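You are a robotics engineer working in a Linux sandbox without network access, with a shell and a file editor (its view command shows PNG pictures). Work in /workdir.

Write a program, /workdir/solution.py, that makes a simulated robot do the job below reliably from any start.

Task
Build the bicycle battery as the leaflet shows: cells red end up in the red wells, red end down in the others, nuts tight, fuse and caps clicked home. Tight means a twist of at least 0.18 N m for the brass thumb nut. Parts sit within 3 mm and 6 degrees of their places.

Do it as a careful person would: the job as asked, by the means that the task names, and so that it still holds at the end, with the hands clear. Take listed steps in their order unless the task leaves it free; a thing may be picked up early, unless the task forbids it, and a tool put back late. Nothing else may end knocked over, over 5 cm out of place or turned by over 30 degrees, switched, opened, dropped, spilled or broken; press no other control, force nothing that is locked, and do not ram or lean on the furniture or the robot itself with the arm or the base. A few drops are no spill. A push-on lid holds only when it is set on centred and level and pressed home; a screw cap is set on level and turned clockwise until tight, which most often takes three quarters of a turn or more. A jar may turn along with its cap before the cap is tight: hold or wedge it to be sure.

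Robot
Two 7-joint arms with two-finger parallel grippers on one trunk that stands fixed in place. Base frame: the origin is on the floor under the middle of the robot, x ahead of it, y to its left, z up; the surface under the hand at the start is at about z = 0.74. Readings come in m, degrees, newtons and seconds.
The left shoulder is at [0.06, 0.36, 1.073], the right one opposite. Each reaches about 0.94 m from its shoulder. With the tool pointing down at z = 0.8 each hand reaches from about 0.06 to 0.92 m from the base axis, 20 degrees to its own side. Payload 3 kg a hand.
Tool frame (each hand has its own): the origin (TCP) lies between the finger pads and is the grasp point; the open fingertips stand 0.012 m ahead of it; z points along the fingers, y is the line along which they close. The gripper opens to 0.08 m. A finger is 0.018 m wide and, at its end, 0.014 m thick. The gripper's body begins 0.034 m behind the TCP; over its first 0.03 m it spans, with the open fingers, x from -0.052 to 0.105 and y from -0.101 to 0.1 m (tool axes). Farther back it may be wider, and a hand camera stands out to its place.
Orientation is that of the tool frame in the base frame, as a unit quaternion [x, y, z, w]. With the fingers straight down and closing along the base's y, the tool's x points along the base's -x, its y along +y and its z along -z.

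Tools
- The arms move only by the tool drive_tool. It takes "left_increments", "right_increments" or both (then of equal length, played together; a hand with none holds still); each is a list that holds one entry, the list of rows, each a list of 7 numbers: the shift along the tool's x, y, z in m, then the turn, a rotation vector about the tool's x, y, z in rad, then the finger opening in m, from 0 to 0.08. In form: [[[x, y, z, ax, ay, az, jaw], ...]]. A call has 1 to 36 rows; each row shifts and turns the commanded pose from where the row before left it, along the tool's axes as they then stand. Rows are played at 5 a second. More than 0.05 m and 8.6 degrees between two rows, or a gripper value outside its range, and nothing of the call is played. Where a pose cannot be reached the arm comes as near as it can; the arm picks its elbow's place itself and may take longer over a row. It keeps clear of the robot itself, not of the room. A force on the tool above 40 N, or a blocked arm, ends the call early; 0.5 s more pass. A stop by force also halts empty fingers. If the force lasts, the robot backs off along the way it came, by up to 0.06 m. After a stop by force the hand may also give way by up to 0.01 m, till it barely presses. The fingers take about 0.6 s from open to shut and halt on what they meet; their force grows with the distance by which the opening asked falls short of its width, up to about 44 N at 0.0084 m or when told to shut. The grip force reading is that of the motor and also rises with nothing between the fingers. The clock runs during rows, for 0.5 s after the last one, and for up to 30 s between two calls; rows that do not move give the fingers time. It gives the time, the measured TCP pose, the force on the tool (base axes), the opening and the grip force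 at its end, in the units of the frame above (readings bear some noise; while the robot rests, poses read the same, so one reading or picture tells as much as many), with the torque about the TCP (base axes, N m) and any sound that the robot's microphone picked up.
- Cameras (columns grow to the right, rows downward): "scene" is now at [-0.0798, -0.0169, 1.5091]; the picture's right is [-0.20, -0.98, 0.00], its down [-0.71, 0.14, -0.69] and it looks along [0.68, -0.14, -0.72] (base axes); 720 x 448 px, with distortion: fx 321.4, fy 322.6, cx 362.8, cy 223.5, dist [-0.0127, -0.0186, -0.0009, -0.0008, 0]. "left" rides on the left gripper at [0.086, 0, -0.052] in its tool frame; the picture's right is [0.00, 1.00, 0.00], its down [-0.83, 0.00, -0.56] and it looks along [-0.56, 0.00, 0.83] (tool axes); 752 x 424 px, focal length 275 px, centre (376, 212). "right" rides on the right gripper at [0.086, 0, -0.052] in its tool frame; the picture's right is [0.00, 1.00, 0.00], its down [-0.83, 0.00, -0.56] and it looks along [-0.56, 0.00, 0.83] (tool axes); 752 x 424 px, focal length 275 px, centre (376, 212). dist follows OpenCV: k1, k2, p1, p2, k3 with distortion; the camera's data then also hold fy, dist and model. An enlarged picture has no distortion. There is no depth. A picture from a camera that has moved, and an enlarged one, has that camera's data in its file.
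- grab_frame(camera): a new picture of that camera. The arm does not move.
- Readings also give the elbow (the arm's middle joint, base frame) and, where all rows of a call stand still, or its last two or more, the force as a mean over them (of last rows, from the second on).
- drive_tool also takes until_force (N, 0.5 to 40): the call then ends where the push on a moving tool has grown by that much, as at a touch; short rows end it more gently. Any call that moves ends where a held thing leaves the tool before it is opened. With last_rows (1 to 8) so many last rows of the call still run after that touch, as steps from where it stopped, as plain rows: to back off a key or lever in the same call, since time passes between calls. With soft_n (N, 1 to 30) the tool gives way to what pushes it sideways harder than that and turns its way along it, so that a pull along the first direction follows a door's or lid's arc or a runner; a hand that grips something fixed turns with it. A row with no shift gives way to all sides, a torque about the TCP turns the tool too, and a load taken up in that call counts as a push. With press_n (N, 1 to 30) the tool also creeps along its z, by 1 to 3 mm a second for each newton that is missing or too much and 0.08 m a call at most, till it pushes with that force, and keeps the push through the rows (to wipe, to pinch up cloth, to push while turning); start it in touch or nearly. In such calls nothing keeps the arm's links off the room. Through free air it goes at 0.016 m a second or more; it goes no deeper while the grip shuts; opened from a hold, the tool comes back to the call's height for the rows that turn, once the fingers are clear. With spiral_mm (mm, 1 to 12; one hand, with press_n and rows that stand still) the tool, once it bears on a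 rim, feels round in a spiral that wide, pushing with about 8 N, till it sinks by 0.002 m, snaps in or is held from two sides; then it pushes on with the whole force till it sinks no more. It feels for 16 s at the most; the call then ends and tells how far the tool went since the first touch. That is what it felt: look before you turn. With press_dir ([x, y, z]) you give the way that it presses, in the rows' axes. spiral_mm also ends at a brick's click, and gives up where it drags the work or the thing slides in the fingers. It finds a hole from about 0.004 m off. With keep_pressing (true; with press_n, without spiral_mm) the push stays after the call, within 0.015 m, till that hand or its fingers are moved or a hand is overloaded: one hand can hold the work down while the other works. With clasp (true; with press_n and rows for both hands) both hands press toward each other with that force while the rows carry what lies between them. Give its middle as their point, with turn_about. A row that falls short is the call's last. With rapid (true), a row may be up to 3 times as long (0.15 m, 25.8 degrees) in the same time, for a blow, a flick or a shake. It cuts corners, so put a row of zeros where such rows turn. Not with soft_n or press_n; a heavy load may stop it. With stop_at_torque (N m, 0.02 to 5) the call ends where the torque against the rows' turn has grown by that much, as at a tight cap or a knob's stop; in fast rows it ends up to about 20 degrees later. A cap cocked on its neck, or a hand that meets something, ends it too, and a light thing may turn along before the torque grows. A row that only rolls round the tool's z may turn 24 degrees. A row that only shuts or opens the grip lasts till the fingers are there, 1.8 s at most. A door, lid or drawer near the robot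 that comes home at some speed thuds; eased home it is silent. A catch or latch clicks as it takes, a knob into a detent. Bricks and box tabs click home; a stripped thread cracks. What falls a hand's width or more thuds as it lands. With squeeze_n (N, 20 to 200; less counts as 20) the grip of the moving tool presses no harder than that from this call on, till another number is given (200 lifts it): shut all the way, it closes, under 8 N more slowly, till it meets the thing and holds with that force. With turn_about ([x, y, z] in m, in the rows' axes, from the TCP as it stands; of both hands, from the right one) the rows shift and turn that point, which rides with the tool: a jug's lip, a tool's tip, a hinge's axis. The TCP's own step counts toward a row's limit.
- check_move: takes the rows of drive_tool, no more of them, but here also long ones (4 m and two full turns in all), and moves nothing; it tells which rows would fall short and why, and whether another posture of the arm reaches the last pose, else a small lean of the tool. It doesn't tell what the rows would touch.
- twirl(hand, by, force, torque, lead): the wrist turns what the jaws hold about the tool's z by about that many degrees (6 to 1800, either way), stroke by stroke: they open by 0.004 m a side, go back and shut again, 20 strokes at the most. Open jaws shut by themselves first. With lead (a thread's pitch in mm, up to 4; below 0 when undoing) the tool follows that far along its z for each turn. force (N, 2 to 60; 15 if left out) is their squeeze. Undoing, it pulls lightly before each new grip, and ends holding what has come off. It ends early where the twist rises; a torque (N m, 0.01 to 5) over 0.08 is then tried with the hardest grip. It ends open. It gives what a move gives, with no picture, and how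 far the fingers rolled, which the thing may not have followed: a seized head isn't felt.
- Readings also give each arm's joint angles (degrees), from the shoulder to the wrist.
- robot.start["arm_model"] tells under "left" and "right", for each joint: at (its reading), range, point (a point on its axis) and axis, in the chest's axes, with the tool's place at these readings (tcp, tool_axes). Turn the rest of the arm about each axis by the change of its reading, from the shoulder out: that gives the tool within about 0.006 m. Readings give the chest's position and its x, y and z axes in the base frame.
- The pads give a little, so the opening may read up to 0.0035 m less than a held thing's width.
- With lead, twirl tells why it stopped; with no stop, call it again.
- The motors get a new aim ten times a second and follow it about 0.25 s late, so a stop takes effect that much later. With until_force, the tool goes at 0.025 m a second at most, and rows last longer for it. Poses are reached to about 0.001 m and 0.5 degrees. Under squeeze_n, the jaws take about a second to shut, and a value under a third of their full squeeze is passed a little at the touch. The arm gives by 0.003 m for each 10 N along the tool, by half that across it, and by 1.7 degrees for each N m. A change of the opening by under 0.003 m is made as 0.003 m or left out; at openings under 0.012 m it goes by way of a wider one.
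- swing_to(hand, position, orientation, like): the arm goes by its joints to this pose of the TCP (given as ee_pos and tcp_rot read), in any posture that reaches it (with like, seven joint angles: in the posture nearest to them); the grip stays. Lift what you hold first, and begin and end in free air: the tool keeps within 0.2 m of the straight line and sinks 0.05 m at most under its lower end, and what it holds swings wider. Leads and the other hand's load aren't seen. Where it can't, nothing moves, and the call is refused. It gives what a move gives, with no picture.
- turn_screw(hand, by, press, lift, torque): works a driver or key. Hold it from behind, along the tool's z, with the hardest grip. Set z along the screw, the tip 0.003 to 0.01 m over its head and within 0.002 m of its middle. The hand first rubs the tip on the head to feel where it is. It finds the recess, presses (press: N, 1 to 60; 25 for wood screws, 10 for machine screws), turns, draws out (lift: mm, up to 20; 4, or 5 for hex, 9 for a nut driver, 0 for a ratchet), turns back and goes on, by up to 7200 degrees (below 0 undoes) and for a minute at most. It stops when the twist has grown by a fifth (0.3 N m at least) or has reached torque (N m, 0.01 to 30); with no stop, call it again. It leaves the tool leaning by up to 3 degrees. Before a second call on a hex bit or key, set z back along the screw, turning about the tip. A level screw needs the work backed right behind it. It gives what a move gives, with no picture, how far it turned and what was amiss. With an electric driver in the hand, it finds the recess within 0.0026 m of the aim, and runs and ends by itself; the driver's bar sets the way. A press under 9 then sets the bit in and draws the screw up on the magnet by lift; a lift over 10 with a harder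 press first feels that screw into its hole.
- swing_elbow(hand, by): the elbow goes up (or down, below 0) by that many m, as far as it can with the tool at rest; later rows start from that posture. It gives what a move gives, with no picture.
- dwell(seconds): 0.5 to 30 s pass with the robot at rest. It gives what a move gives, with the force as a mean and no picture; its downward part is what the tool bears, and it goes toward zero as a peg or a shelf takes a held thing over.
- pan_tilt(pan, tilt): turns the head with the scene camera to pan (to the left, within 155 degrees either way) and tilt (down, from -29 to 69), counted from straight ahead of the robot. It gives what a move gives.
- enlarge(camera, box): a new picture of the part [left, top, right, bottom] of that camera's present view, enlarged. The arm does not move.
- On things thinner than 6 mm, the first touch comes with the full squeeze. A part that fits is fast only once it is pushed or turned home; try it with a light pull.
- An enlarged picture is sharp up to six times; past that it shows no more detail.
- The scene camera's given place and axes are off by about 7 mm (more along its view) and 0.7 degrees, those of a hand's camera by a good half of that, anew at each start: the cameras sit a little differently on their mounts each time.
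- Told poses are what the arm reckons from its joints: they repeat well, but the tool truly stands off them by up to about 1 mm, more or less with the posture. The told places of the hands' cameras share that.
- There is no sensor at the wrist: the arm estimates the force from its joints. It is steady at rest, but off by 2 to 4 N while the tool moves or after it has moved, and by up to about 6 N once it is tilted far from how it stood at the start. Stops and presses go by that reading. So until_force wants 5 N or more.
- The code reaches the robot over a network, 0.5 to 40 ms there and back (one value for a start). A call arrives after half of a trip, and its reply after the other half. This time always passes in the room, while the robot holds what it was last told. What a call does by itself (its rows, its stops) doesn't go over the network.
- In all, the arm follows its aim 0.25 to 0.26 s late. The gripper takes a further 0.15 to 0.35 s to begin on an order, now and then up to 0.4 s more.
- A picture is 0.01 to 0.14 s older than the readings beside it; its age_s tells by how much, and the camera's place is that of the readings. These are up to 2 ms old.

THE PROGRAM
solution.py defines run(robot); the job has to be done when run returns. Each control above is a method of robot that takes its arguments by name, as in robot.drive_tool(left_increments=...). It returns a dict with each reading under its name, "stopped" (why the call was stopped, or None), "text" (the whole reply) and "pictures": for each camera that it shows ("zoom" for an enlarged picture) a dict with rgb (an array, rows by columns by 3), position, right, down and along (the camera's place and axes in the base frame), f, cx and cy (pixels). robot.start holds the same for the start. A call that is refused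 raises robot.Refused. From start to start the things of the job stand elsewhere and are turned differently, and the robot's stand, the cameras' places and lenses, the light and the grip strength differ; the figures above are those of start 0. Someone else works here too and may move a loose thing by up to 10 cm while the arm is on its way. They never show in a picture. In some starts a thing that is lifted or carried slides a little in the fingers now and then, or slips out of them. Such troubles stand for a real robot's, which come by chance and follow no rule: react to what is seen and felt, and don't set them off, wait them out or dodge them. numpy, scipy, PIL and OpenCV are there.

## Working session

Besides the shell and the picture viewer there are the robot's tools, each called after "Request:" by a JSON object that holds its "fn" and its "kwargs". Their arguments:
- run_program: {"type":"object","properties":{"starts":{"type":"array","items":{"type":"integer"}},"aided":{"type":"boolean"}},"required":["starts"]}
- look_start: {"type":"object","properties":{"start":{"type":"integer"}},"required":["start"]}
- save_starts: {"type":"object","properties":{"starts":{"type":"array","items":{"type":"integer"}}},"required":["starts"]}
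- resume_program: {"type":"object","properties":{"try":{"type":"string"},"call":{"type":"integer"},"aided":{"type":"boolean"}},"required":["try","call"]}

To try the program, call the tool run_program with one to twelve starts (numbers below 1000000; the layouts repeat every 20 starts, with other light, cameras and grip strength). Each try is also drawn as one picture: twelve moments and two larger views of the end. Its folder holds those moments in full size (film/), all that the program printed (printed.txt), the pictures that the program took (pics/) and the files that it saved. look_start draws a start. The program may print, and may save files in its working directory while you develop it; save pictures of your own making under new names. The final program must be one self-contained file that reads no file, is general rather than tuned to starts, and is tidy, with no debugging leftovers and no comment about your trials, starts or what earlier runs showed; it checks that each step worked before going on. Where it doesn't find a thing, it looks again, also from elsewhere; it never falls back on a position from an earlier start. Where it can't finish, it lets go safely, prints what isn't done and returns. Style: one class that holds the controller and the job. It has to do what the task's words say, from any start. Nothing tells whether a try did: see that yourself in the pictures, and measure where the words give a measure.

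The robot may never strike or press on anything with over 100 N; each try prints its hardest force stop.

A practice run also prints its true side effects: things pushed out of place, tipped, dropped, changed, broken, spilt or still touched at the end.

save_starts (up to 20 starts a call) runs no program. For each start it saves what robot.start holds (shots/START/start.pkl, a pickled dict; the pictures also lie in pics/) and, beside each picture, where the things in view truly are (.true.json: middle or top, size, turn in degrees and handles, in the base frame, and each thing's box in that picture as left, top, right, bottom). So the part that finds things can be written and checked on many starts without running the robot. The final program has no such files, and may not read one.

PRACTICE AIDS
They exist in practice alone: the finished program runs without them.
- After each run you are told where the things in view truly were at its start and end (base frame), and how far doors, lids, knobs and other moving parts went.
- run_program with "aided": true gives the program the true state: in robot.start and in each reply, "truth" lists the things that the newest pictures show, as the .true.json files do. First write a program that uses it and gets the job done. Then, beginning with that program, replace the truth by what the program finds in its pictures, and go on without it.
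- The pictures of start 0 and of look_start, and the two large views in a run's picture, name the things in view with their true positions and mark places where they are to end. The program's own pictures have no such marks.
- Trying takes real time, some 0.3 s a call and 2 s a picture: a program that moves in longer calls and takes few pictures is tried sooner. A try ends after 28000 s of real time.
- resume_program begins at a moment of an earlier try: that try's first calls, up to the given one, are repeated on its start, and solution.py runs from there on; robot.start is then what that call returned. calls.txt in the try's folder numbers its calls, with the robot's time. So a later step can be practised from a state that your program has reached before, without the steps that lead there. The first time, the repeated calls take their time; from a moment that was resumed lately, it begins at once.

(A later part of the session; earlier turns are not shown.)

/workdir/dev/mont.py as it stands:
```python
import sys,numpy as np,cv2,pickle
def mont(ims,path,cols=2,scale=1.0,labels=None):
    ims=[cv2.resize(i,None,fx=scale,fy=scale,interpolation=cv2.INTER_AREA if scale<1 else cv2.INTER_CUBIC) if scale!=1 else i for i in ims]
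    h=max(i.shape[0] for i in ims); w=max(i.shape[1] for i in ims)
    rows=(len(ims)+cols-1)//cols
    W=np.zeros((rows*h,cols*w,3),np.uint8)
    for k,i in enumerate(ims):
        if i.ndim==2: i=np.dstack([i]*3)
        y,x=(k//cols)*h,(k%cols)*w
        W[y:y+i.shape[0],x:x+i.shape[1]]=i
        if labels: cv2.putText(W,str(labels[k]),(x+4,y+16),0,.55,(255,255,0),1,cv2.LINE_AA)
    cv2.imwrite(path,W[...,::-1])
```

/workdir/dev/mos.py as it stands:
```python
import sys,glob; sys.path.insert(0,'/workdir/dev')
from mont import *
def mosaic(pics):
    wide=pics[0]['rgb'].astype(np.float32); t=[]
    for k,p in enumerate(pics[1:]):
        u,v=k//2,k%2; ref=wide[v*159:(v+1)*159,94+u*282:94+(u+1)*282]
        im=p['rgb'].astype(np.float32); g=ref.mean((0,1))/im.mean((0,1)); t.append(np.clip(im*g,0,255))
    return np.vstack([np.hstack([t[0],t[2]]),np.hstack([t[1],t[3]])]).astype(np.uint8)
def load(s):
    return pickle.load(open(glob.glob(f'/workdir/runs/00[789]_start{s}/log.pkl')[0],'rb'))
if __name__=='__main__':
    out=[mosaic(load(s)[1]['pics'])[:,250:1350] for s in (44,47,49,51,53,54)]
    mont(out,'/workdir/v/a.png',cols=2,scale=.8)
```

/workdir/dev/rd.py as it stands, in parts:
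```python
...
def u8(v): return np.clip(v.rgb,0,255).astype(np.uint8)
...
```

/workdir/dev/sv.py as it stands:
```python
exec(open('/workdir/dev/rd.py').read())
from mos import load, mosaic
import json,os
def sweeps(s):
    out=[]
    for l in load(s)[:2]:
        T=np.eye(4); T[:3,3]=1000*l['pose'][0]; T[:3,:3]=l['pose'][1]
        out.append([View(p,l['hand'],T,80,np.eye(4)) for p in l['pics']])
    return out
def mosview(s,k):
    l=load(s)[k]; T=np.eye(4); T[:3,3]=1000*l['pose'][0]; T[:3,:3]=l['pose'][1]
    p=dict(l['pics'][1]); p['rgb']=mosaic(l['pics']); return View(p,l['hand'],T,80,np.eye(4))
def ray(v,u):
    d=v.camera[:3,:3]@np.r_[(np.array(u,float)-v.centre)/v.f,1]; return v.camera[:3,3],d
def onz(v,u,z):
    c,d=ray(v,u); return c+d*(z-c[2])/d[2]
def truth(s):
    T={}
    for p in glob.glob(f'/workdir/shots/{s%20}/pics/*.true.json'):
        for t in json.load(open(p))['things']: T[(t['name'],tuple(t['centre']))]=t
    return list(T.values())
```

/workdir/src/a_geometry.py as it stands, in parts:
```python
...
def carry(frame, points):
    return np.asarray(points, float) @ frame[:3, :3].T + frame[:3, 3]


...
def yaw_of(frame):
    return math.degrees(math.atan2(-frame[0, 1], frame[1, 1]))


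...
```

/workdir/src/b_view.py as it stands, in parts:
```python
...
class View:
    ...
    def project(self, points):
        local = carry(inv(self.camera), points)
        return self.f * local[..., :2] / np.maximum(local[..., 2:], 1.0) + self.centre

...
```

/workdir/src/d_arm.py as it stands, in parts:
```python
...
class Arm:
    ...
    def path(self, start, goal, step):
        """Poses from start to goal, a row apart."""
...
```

View /workdir/v/a.png

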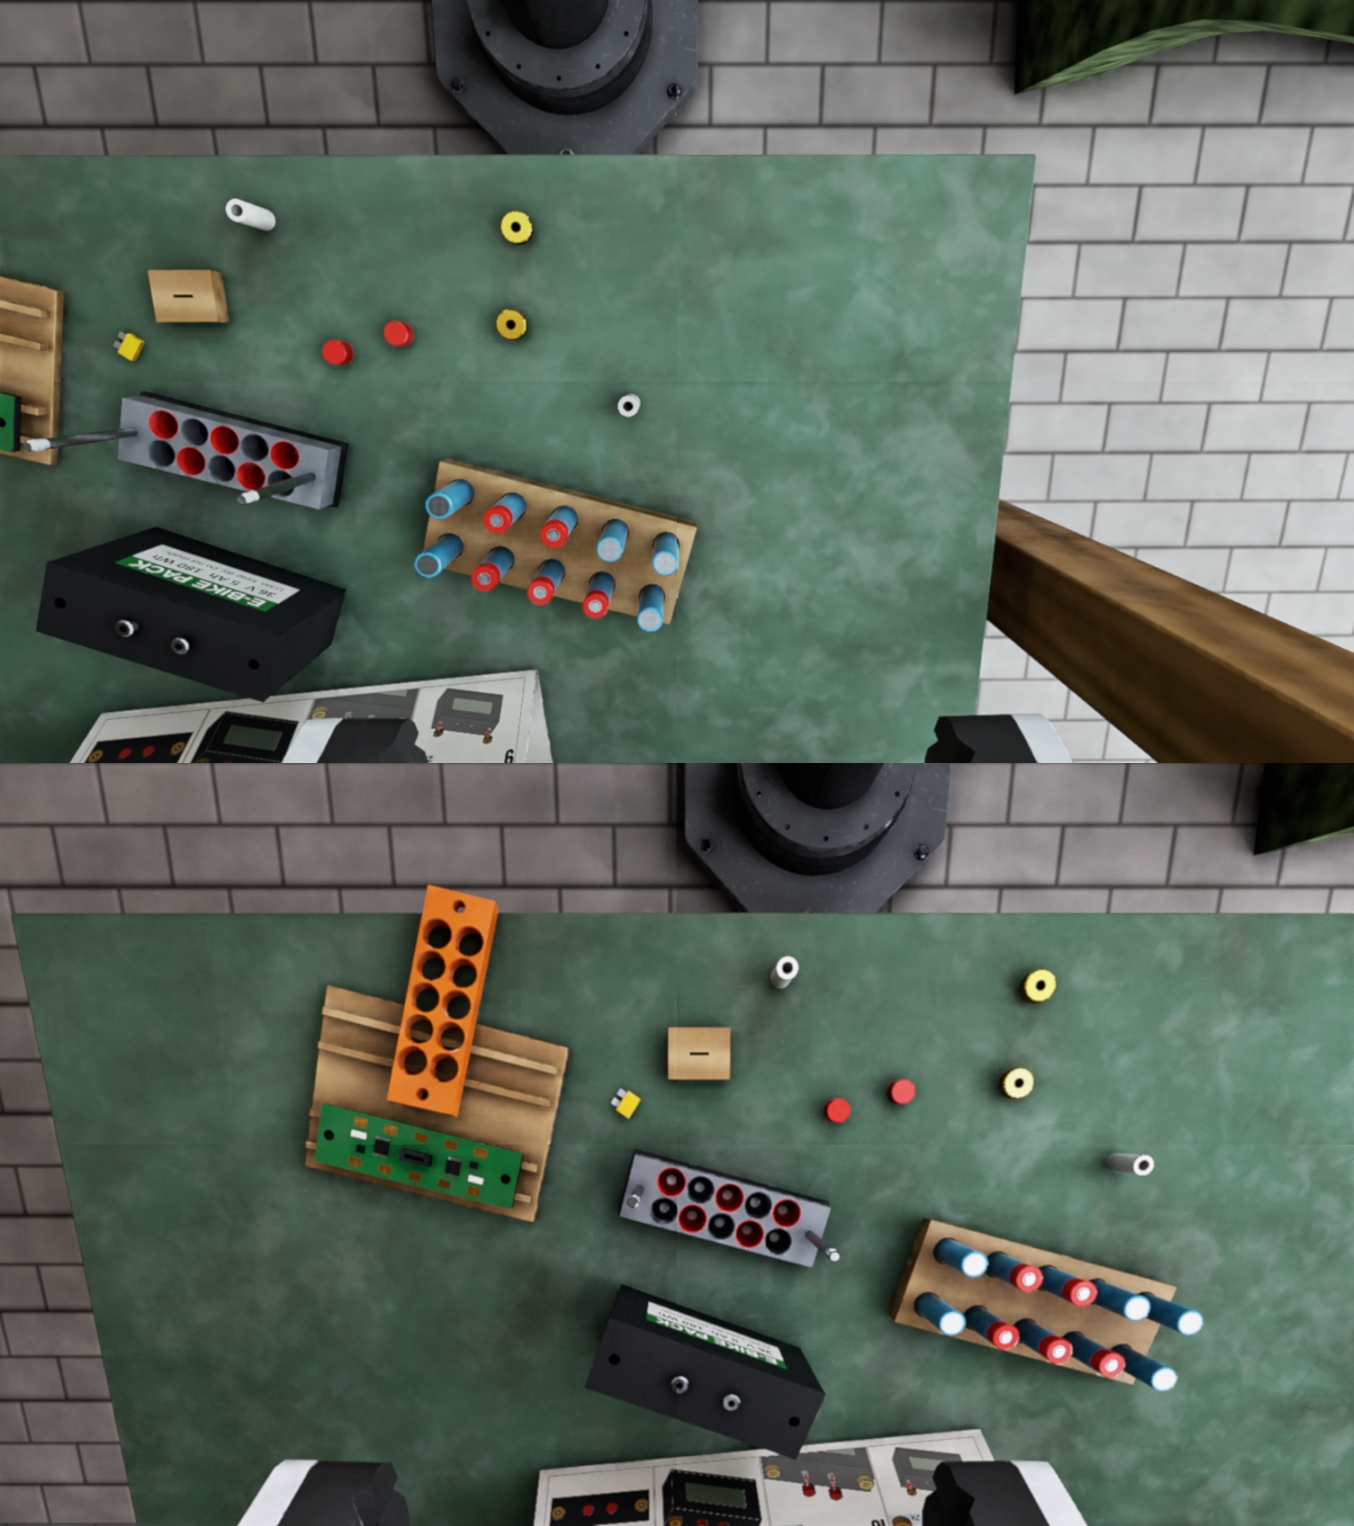

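```bash
cd /workdir; ls v pics | head -40; cat dev/e5.py | head -50; ls runs/002_start0/pics runs/003_start0/pics | head -60
```

```text
pics:

v:
a.png
b.png
he0.npy
lst.py
s0.png
s1.png
def run(robot):
    b=B(robot); t0=time.time()
    rows={}
    for h,y in (("left",.18),("right",-.24)):
        R=down(0,21); p=np.array([.56,y,1.32])-R@np.array([.086,0,-.052])
        rows[h]=b.rows(h,p,R)
    n=max(map(len,rows.values()))+1
    for h in rows: rows[h]+= [[0,0,0,0,0,0,.08]]*(n-len(rows[h]))
    b.r={**b.r,**robot.drive_tool(left_increments=[rows['left']],right_increments=[rows['right']])}
    t1=time.time()
    for h in rows:
        pics=[robot.grab_frame(camera=h)['pictures'][h]]
        for u in (0,1):
            for v in (0,1):
                pics.append(robot.enlarge(camera=h,box=[94+u*282,v*159,94+(u+1)*282,(v+1)*159])['pictures']['zoom'])
        b.log.append(dict(hand=h,pics=pics,pose=b.pose(h),q=b.r[h+'_joint angles']))
    b.log.append({k:v for k,v in robot.start.items() if k!='pictures'})
    b.save()
runs/002_start0/pics:
000_left.json
000_left.png
000_right.json
000_right.png
000_scene.json
000_scene.png
001_zoom.json
001_zoom.png
002_zoom.json
002_zoom.png
003_zoom.json
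003_zoom.png
004_zoom.json
004_zoom.png
005_zoom.json
005_zoom.png
006_zoom.json
006_zoom.png
007_zoom.json
007_zoom.png

runs/003_start0/pics:
000_left.json
000_left.png
000_right.json
000_right.png
000_scene.json
000_scene.png
003_zoom.json
003_zoom.png
005_zoom.json
005_zoom.png
008_zoom.json
008_zoom.png
010_zoom.json
010_zoom.png
012_zoom.json
012_zoom.png
015_zoom.json
015_zoom.png
017_zoom.json
017_zoom.png
020_zoom.json
020_zoom.png
022_zoom.json
022_zoom.png
024_zoom.json
024_zoom.png
028_zoom.json
028_zoom.png
030_zoom.json
030_zoom.png
032_zoom.json
032_zoom.png
035_zoom.json
035_zoom.png
037_zoom.json
037_zoom.png
040_zoom.json
```

```bash
cd /workdir; python3 - <<'E'
import sys; sys.path.insert(0,'dev')
from mont import *
import glob
fs=sorted(glob.glob('runs/002_start0/pics/00[1-7]_zoom.png'))[:4]
mont([cv2.imread(f)[...,::-1] for f in fs],'v/a.png',cols=2,scale=1.0)
E
```

```text
(no output)
```

View /workdir/v/a.png

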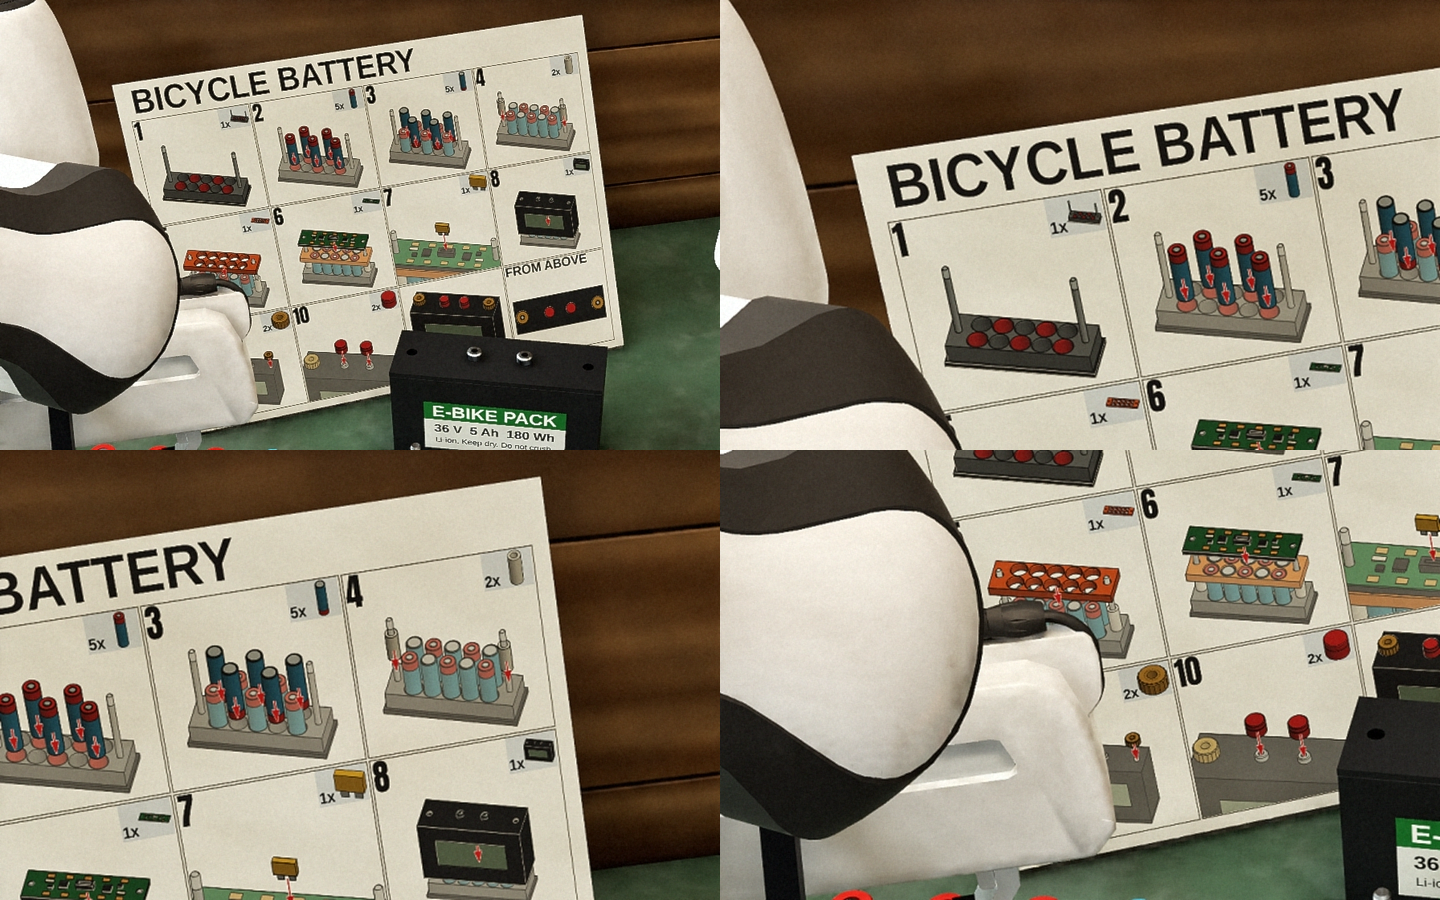

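```bash
cd /workdir; cat > /tmp/t.py <<'E'
exec(open('/workdir/dev/sv.py').read())
for s in range(20):
    T=truth(s); o=[]
    for t in T:
        if t['name'] in('battery base','battery cover','contact board','cell holder'): o.append((t['name'][-6:],[round(1000*c) for c in t['centre'][:2]],{k:v for k,v in t.items() if 'turn' in k or 'yaw' in k}))
    print(s,sorted(o,key=lambda x:x[0]))
ims=[]
for s in range(40,60):
    th=pickle.load(open(f'/tmp/fa{s}.pkl','rb'))['things'] if os.path.exists(f'/tmp/fa{s}.pkl') else []
    b=[t for t in th if t[0]=='base']; c=[t for t in th if t[0]=='cover']
    print(s,[round(yaw_of(t[1])) for t in b+c],[t[1][:2,3].round() for t in b+c])
E
python3 /tmp/t.py
```

```text
0 [(' board', [593, -453], {'yaw': -104.0}), (' cover', [766, -216], {'yaw': 70.0}), ('holder', [473, -425], {'yaw': -13.0}), ('y base', [638, -197], {'yaw': -105.0})]
1 [(' board', [520, -362], {'yaw': -87.0}), (' cover', [762, -435], {'yaw': 8.0}), ('holder', [434, -351], {'yaw': 87.0}), ('y base', [604, -139], {'yaw': 137.0})]
2 [(' board', [531, -439], {'yaw': -95.0}), (' cover', [647, -390], {'yaw': -102.0}), ('holder', [398, -489], {'yaw': -55.0}), ('y base', [551, -151], {'yaw': -72.0})]
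3 [(' board', [511, -200], {'yaw': -90.0}), (' cover', [663, -176], {'yaw': 101.0}), ('holder', [494, 40], {'yaw': -18.0}), ('y base', [684, 66], {'yaw': -107.0})]
4 [(' board', [584, -346], {'yaw': -92.0}), (' cover', [823, -313], {'yaw': 4.0}), ('holder', [449, -385], {'yaw': -94.0}), ('y base', [637, -82], {'yaw': -135.0})]
5 []
6 [(' board', [486, -329], {'yaw': 180.0}), (' cover', [842, -258], {'yaw': -176.0}), ('holder', [428, -134], {'yaw': -90.0}), ('y base', [662, -37], {'yaw': -14.0})]
7 [(' board', [440, -416], {'yaw': 66.0}), (' cover', [565, -208], {'yaw': -89.0}), ('holder', [346, -287], {'yaw': 63.0}), ('y base', [536, -8], {'yaw': -173.0})]
8 [(' board', [591, 3], {'yaw': -148.0}), (' cover', [840, -320], {'yaw': -4.0}), ('holder', [529, -250], {'yaw': -90.0}), ('y base', [739, 34], {'yaw': -84.0})]
9 [(' board', [549, -319], {'yaw': 84.0}), (' cover', [738, -253], {'yaw': -8.0}), ('holder', [420, 23], {'yaw': 88.0}), ('y base', [634, -63], {'yaw': 87.0})]
10 [(' board', [666, -1], {'yaw': -96.0}), (' cover', [759, -254], {'yaw': -105.0}), ('holder', [465, -367], {'yaw': -112.0}), ('y base', [560, -4], {'yaw': 100.0})]
11 [(' board', [537, -190], {'yaw': 180.0}), (' cover', [794, -365], {'yaw': 36.0}), ('holder', [485, -338], {'yaw': -131.0}), ('y base', [734, -115], {'yaw': 96.0})]
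12 [(' board', [561, -350], {'yaw': -90.0}), (' cover', [653, -425], {'yaw': -86.0}), ('holder', [402, -378], {'yaw': 96.0}), ('y base', [586, -131], {'yaw': 49.0})]
13 []
14 [(' board', [511, -350], {'yaw': -90.0}), (' cover', [647, -419], {'yaw': -60.0}), ('holder', [343, -358], {'yaw': -99.0}), ('y base', [436, -86], {'yaw': 178.0})]
15 []
16 [(' board', [643, -368], {'yaw': 12.0}), (' cover', [706, -216], {'yaw': 99.0}), ('holder', [444, -377], {'yaw': 116.0}), ('y base', [668, 7], {'yaw': -98.0})]
17 []
18 [(' board', [590, -366], {'yaw': -82.0}), (' cover', [751, -353], {'yaw': 107.0}), ('holder', [475, -361], {'yaw': 81.0}), ('y base', [698, -156], {'yaw': -160.0})]
19 [(' board', [518, -299], {'yaw': -48.0}), (' cover', [712, -288], {'yaw': 157.0}), ('holder', [349, -255], {'yaw': 87.0}), ('y base', [549, -14], {'yaw': 89.0})]
40 [-105, 70] [array([ 647., -199.]), array([ 766., -220.])]
41 [137, 8] [array([ 605., -138.]), array([ 765., -436.])]
42 [-72, 78] [array([ 551., -155.]), array([ 646., -395.])]
43 [-107, 101] [array([686.,  65.]), array([ 666., -176.])]
44 [-135, 4] [array([636., -77.]), array([ 816., -312.])]
45 [-175, 111] [array([ 667., -101.]), array([ 739., -347.])]
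46 [-14, 4] [array([660., -36.]), array([ 848., -256.])]
47 [-173, 91] [array([537., -15.]), array([ 566., -214.])]
48 [-84, 176] [array([739.,  31.]), array([ 839., -321.])]
49 [87, 172] [array([634., -55.]), array([ 734., -255.])]
50 [100, 75] [array([564.,  -7.]), array([ 759., -256.])]
51 [96, 36] [array([ 730., -118.]), array([ 789., -369.])]
52 [50, 95] [array([ 585., -130.]), array([ 657., -422.])]
53 [22, 106] [array([614.,  -5.]), array([ 658., -356.])]
54 [177, 119] [array([440., -87.]), array([ 646., -414.])]
55 [154, 111] [array([674.,  41.]), array([ 766., -295.])]
56 [-98, 99] [array([666.,   8.]), array([ 712., -217.])]
57 [-9, 90] [array([646., -77.]), array([ 652., -268.])]
58 [-160, 107] [array([ 701., -160.]), array([ 754., -354.])]
59 [88, 157] [array([542., -15.]), array([ 704., -289.])]
```

```bash
cd /workdir; cat > /tmp/t.py <<'E'
exec(open('/workdir/dev/sv.py').read())
ims=[];lab=[]
for s in (40,42,47,50,52,54,41,44,46,48,49,59):
    th=pickle.load(open(f'/tmp/fa{s}.pkl','rb'))['things']
    c=[t for t in th if t[0]=='cover'][0][1]
    v=mosview(s,0); u=v.project(carry(c,[(0,0,50)]))[0].astype(int)
    im=np.pad(u8(v),((200,200),(200,200),(0,0)))
    u=np.clip(u,0,[1500,840])
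    ims.append(im[u[1]+40:u[1]+340,u[0]:u[0]+400]); lab.append(s)
mont(ims,'/workdir/v/a.png',cols=4,labels=lab,scale=.9)
E
python3 /tmp/t.py
```

```text
(no output)
```

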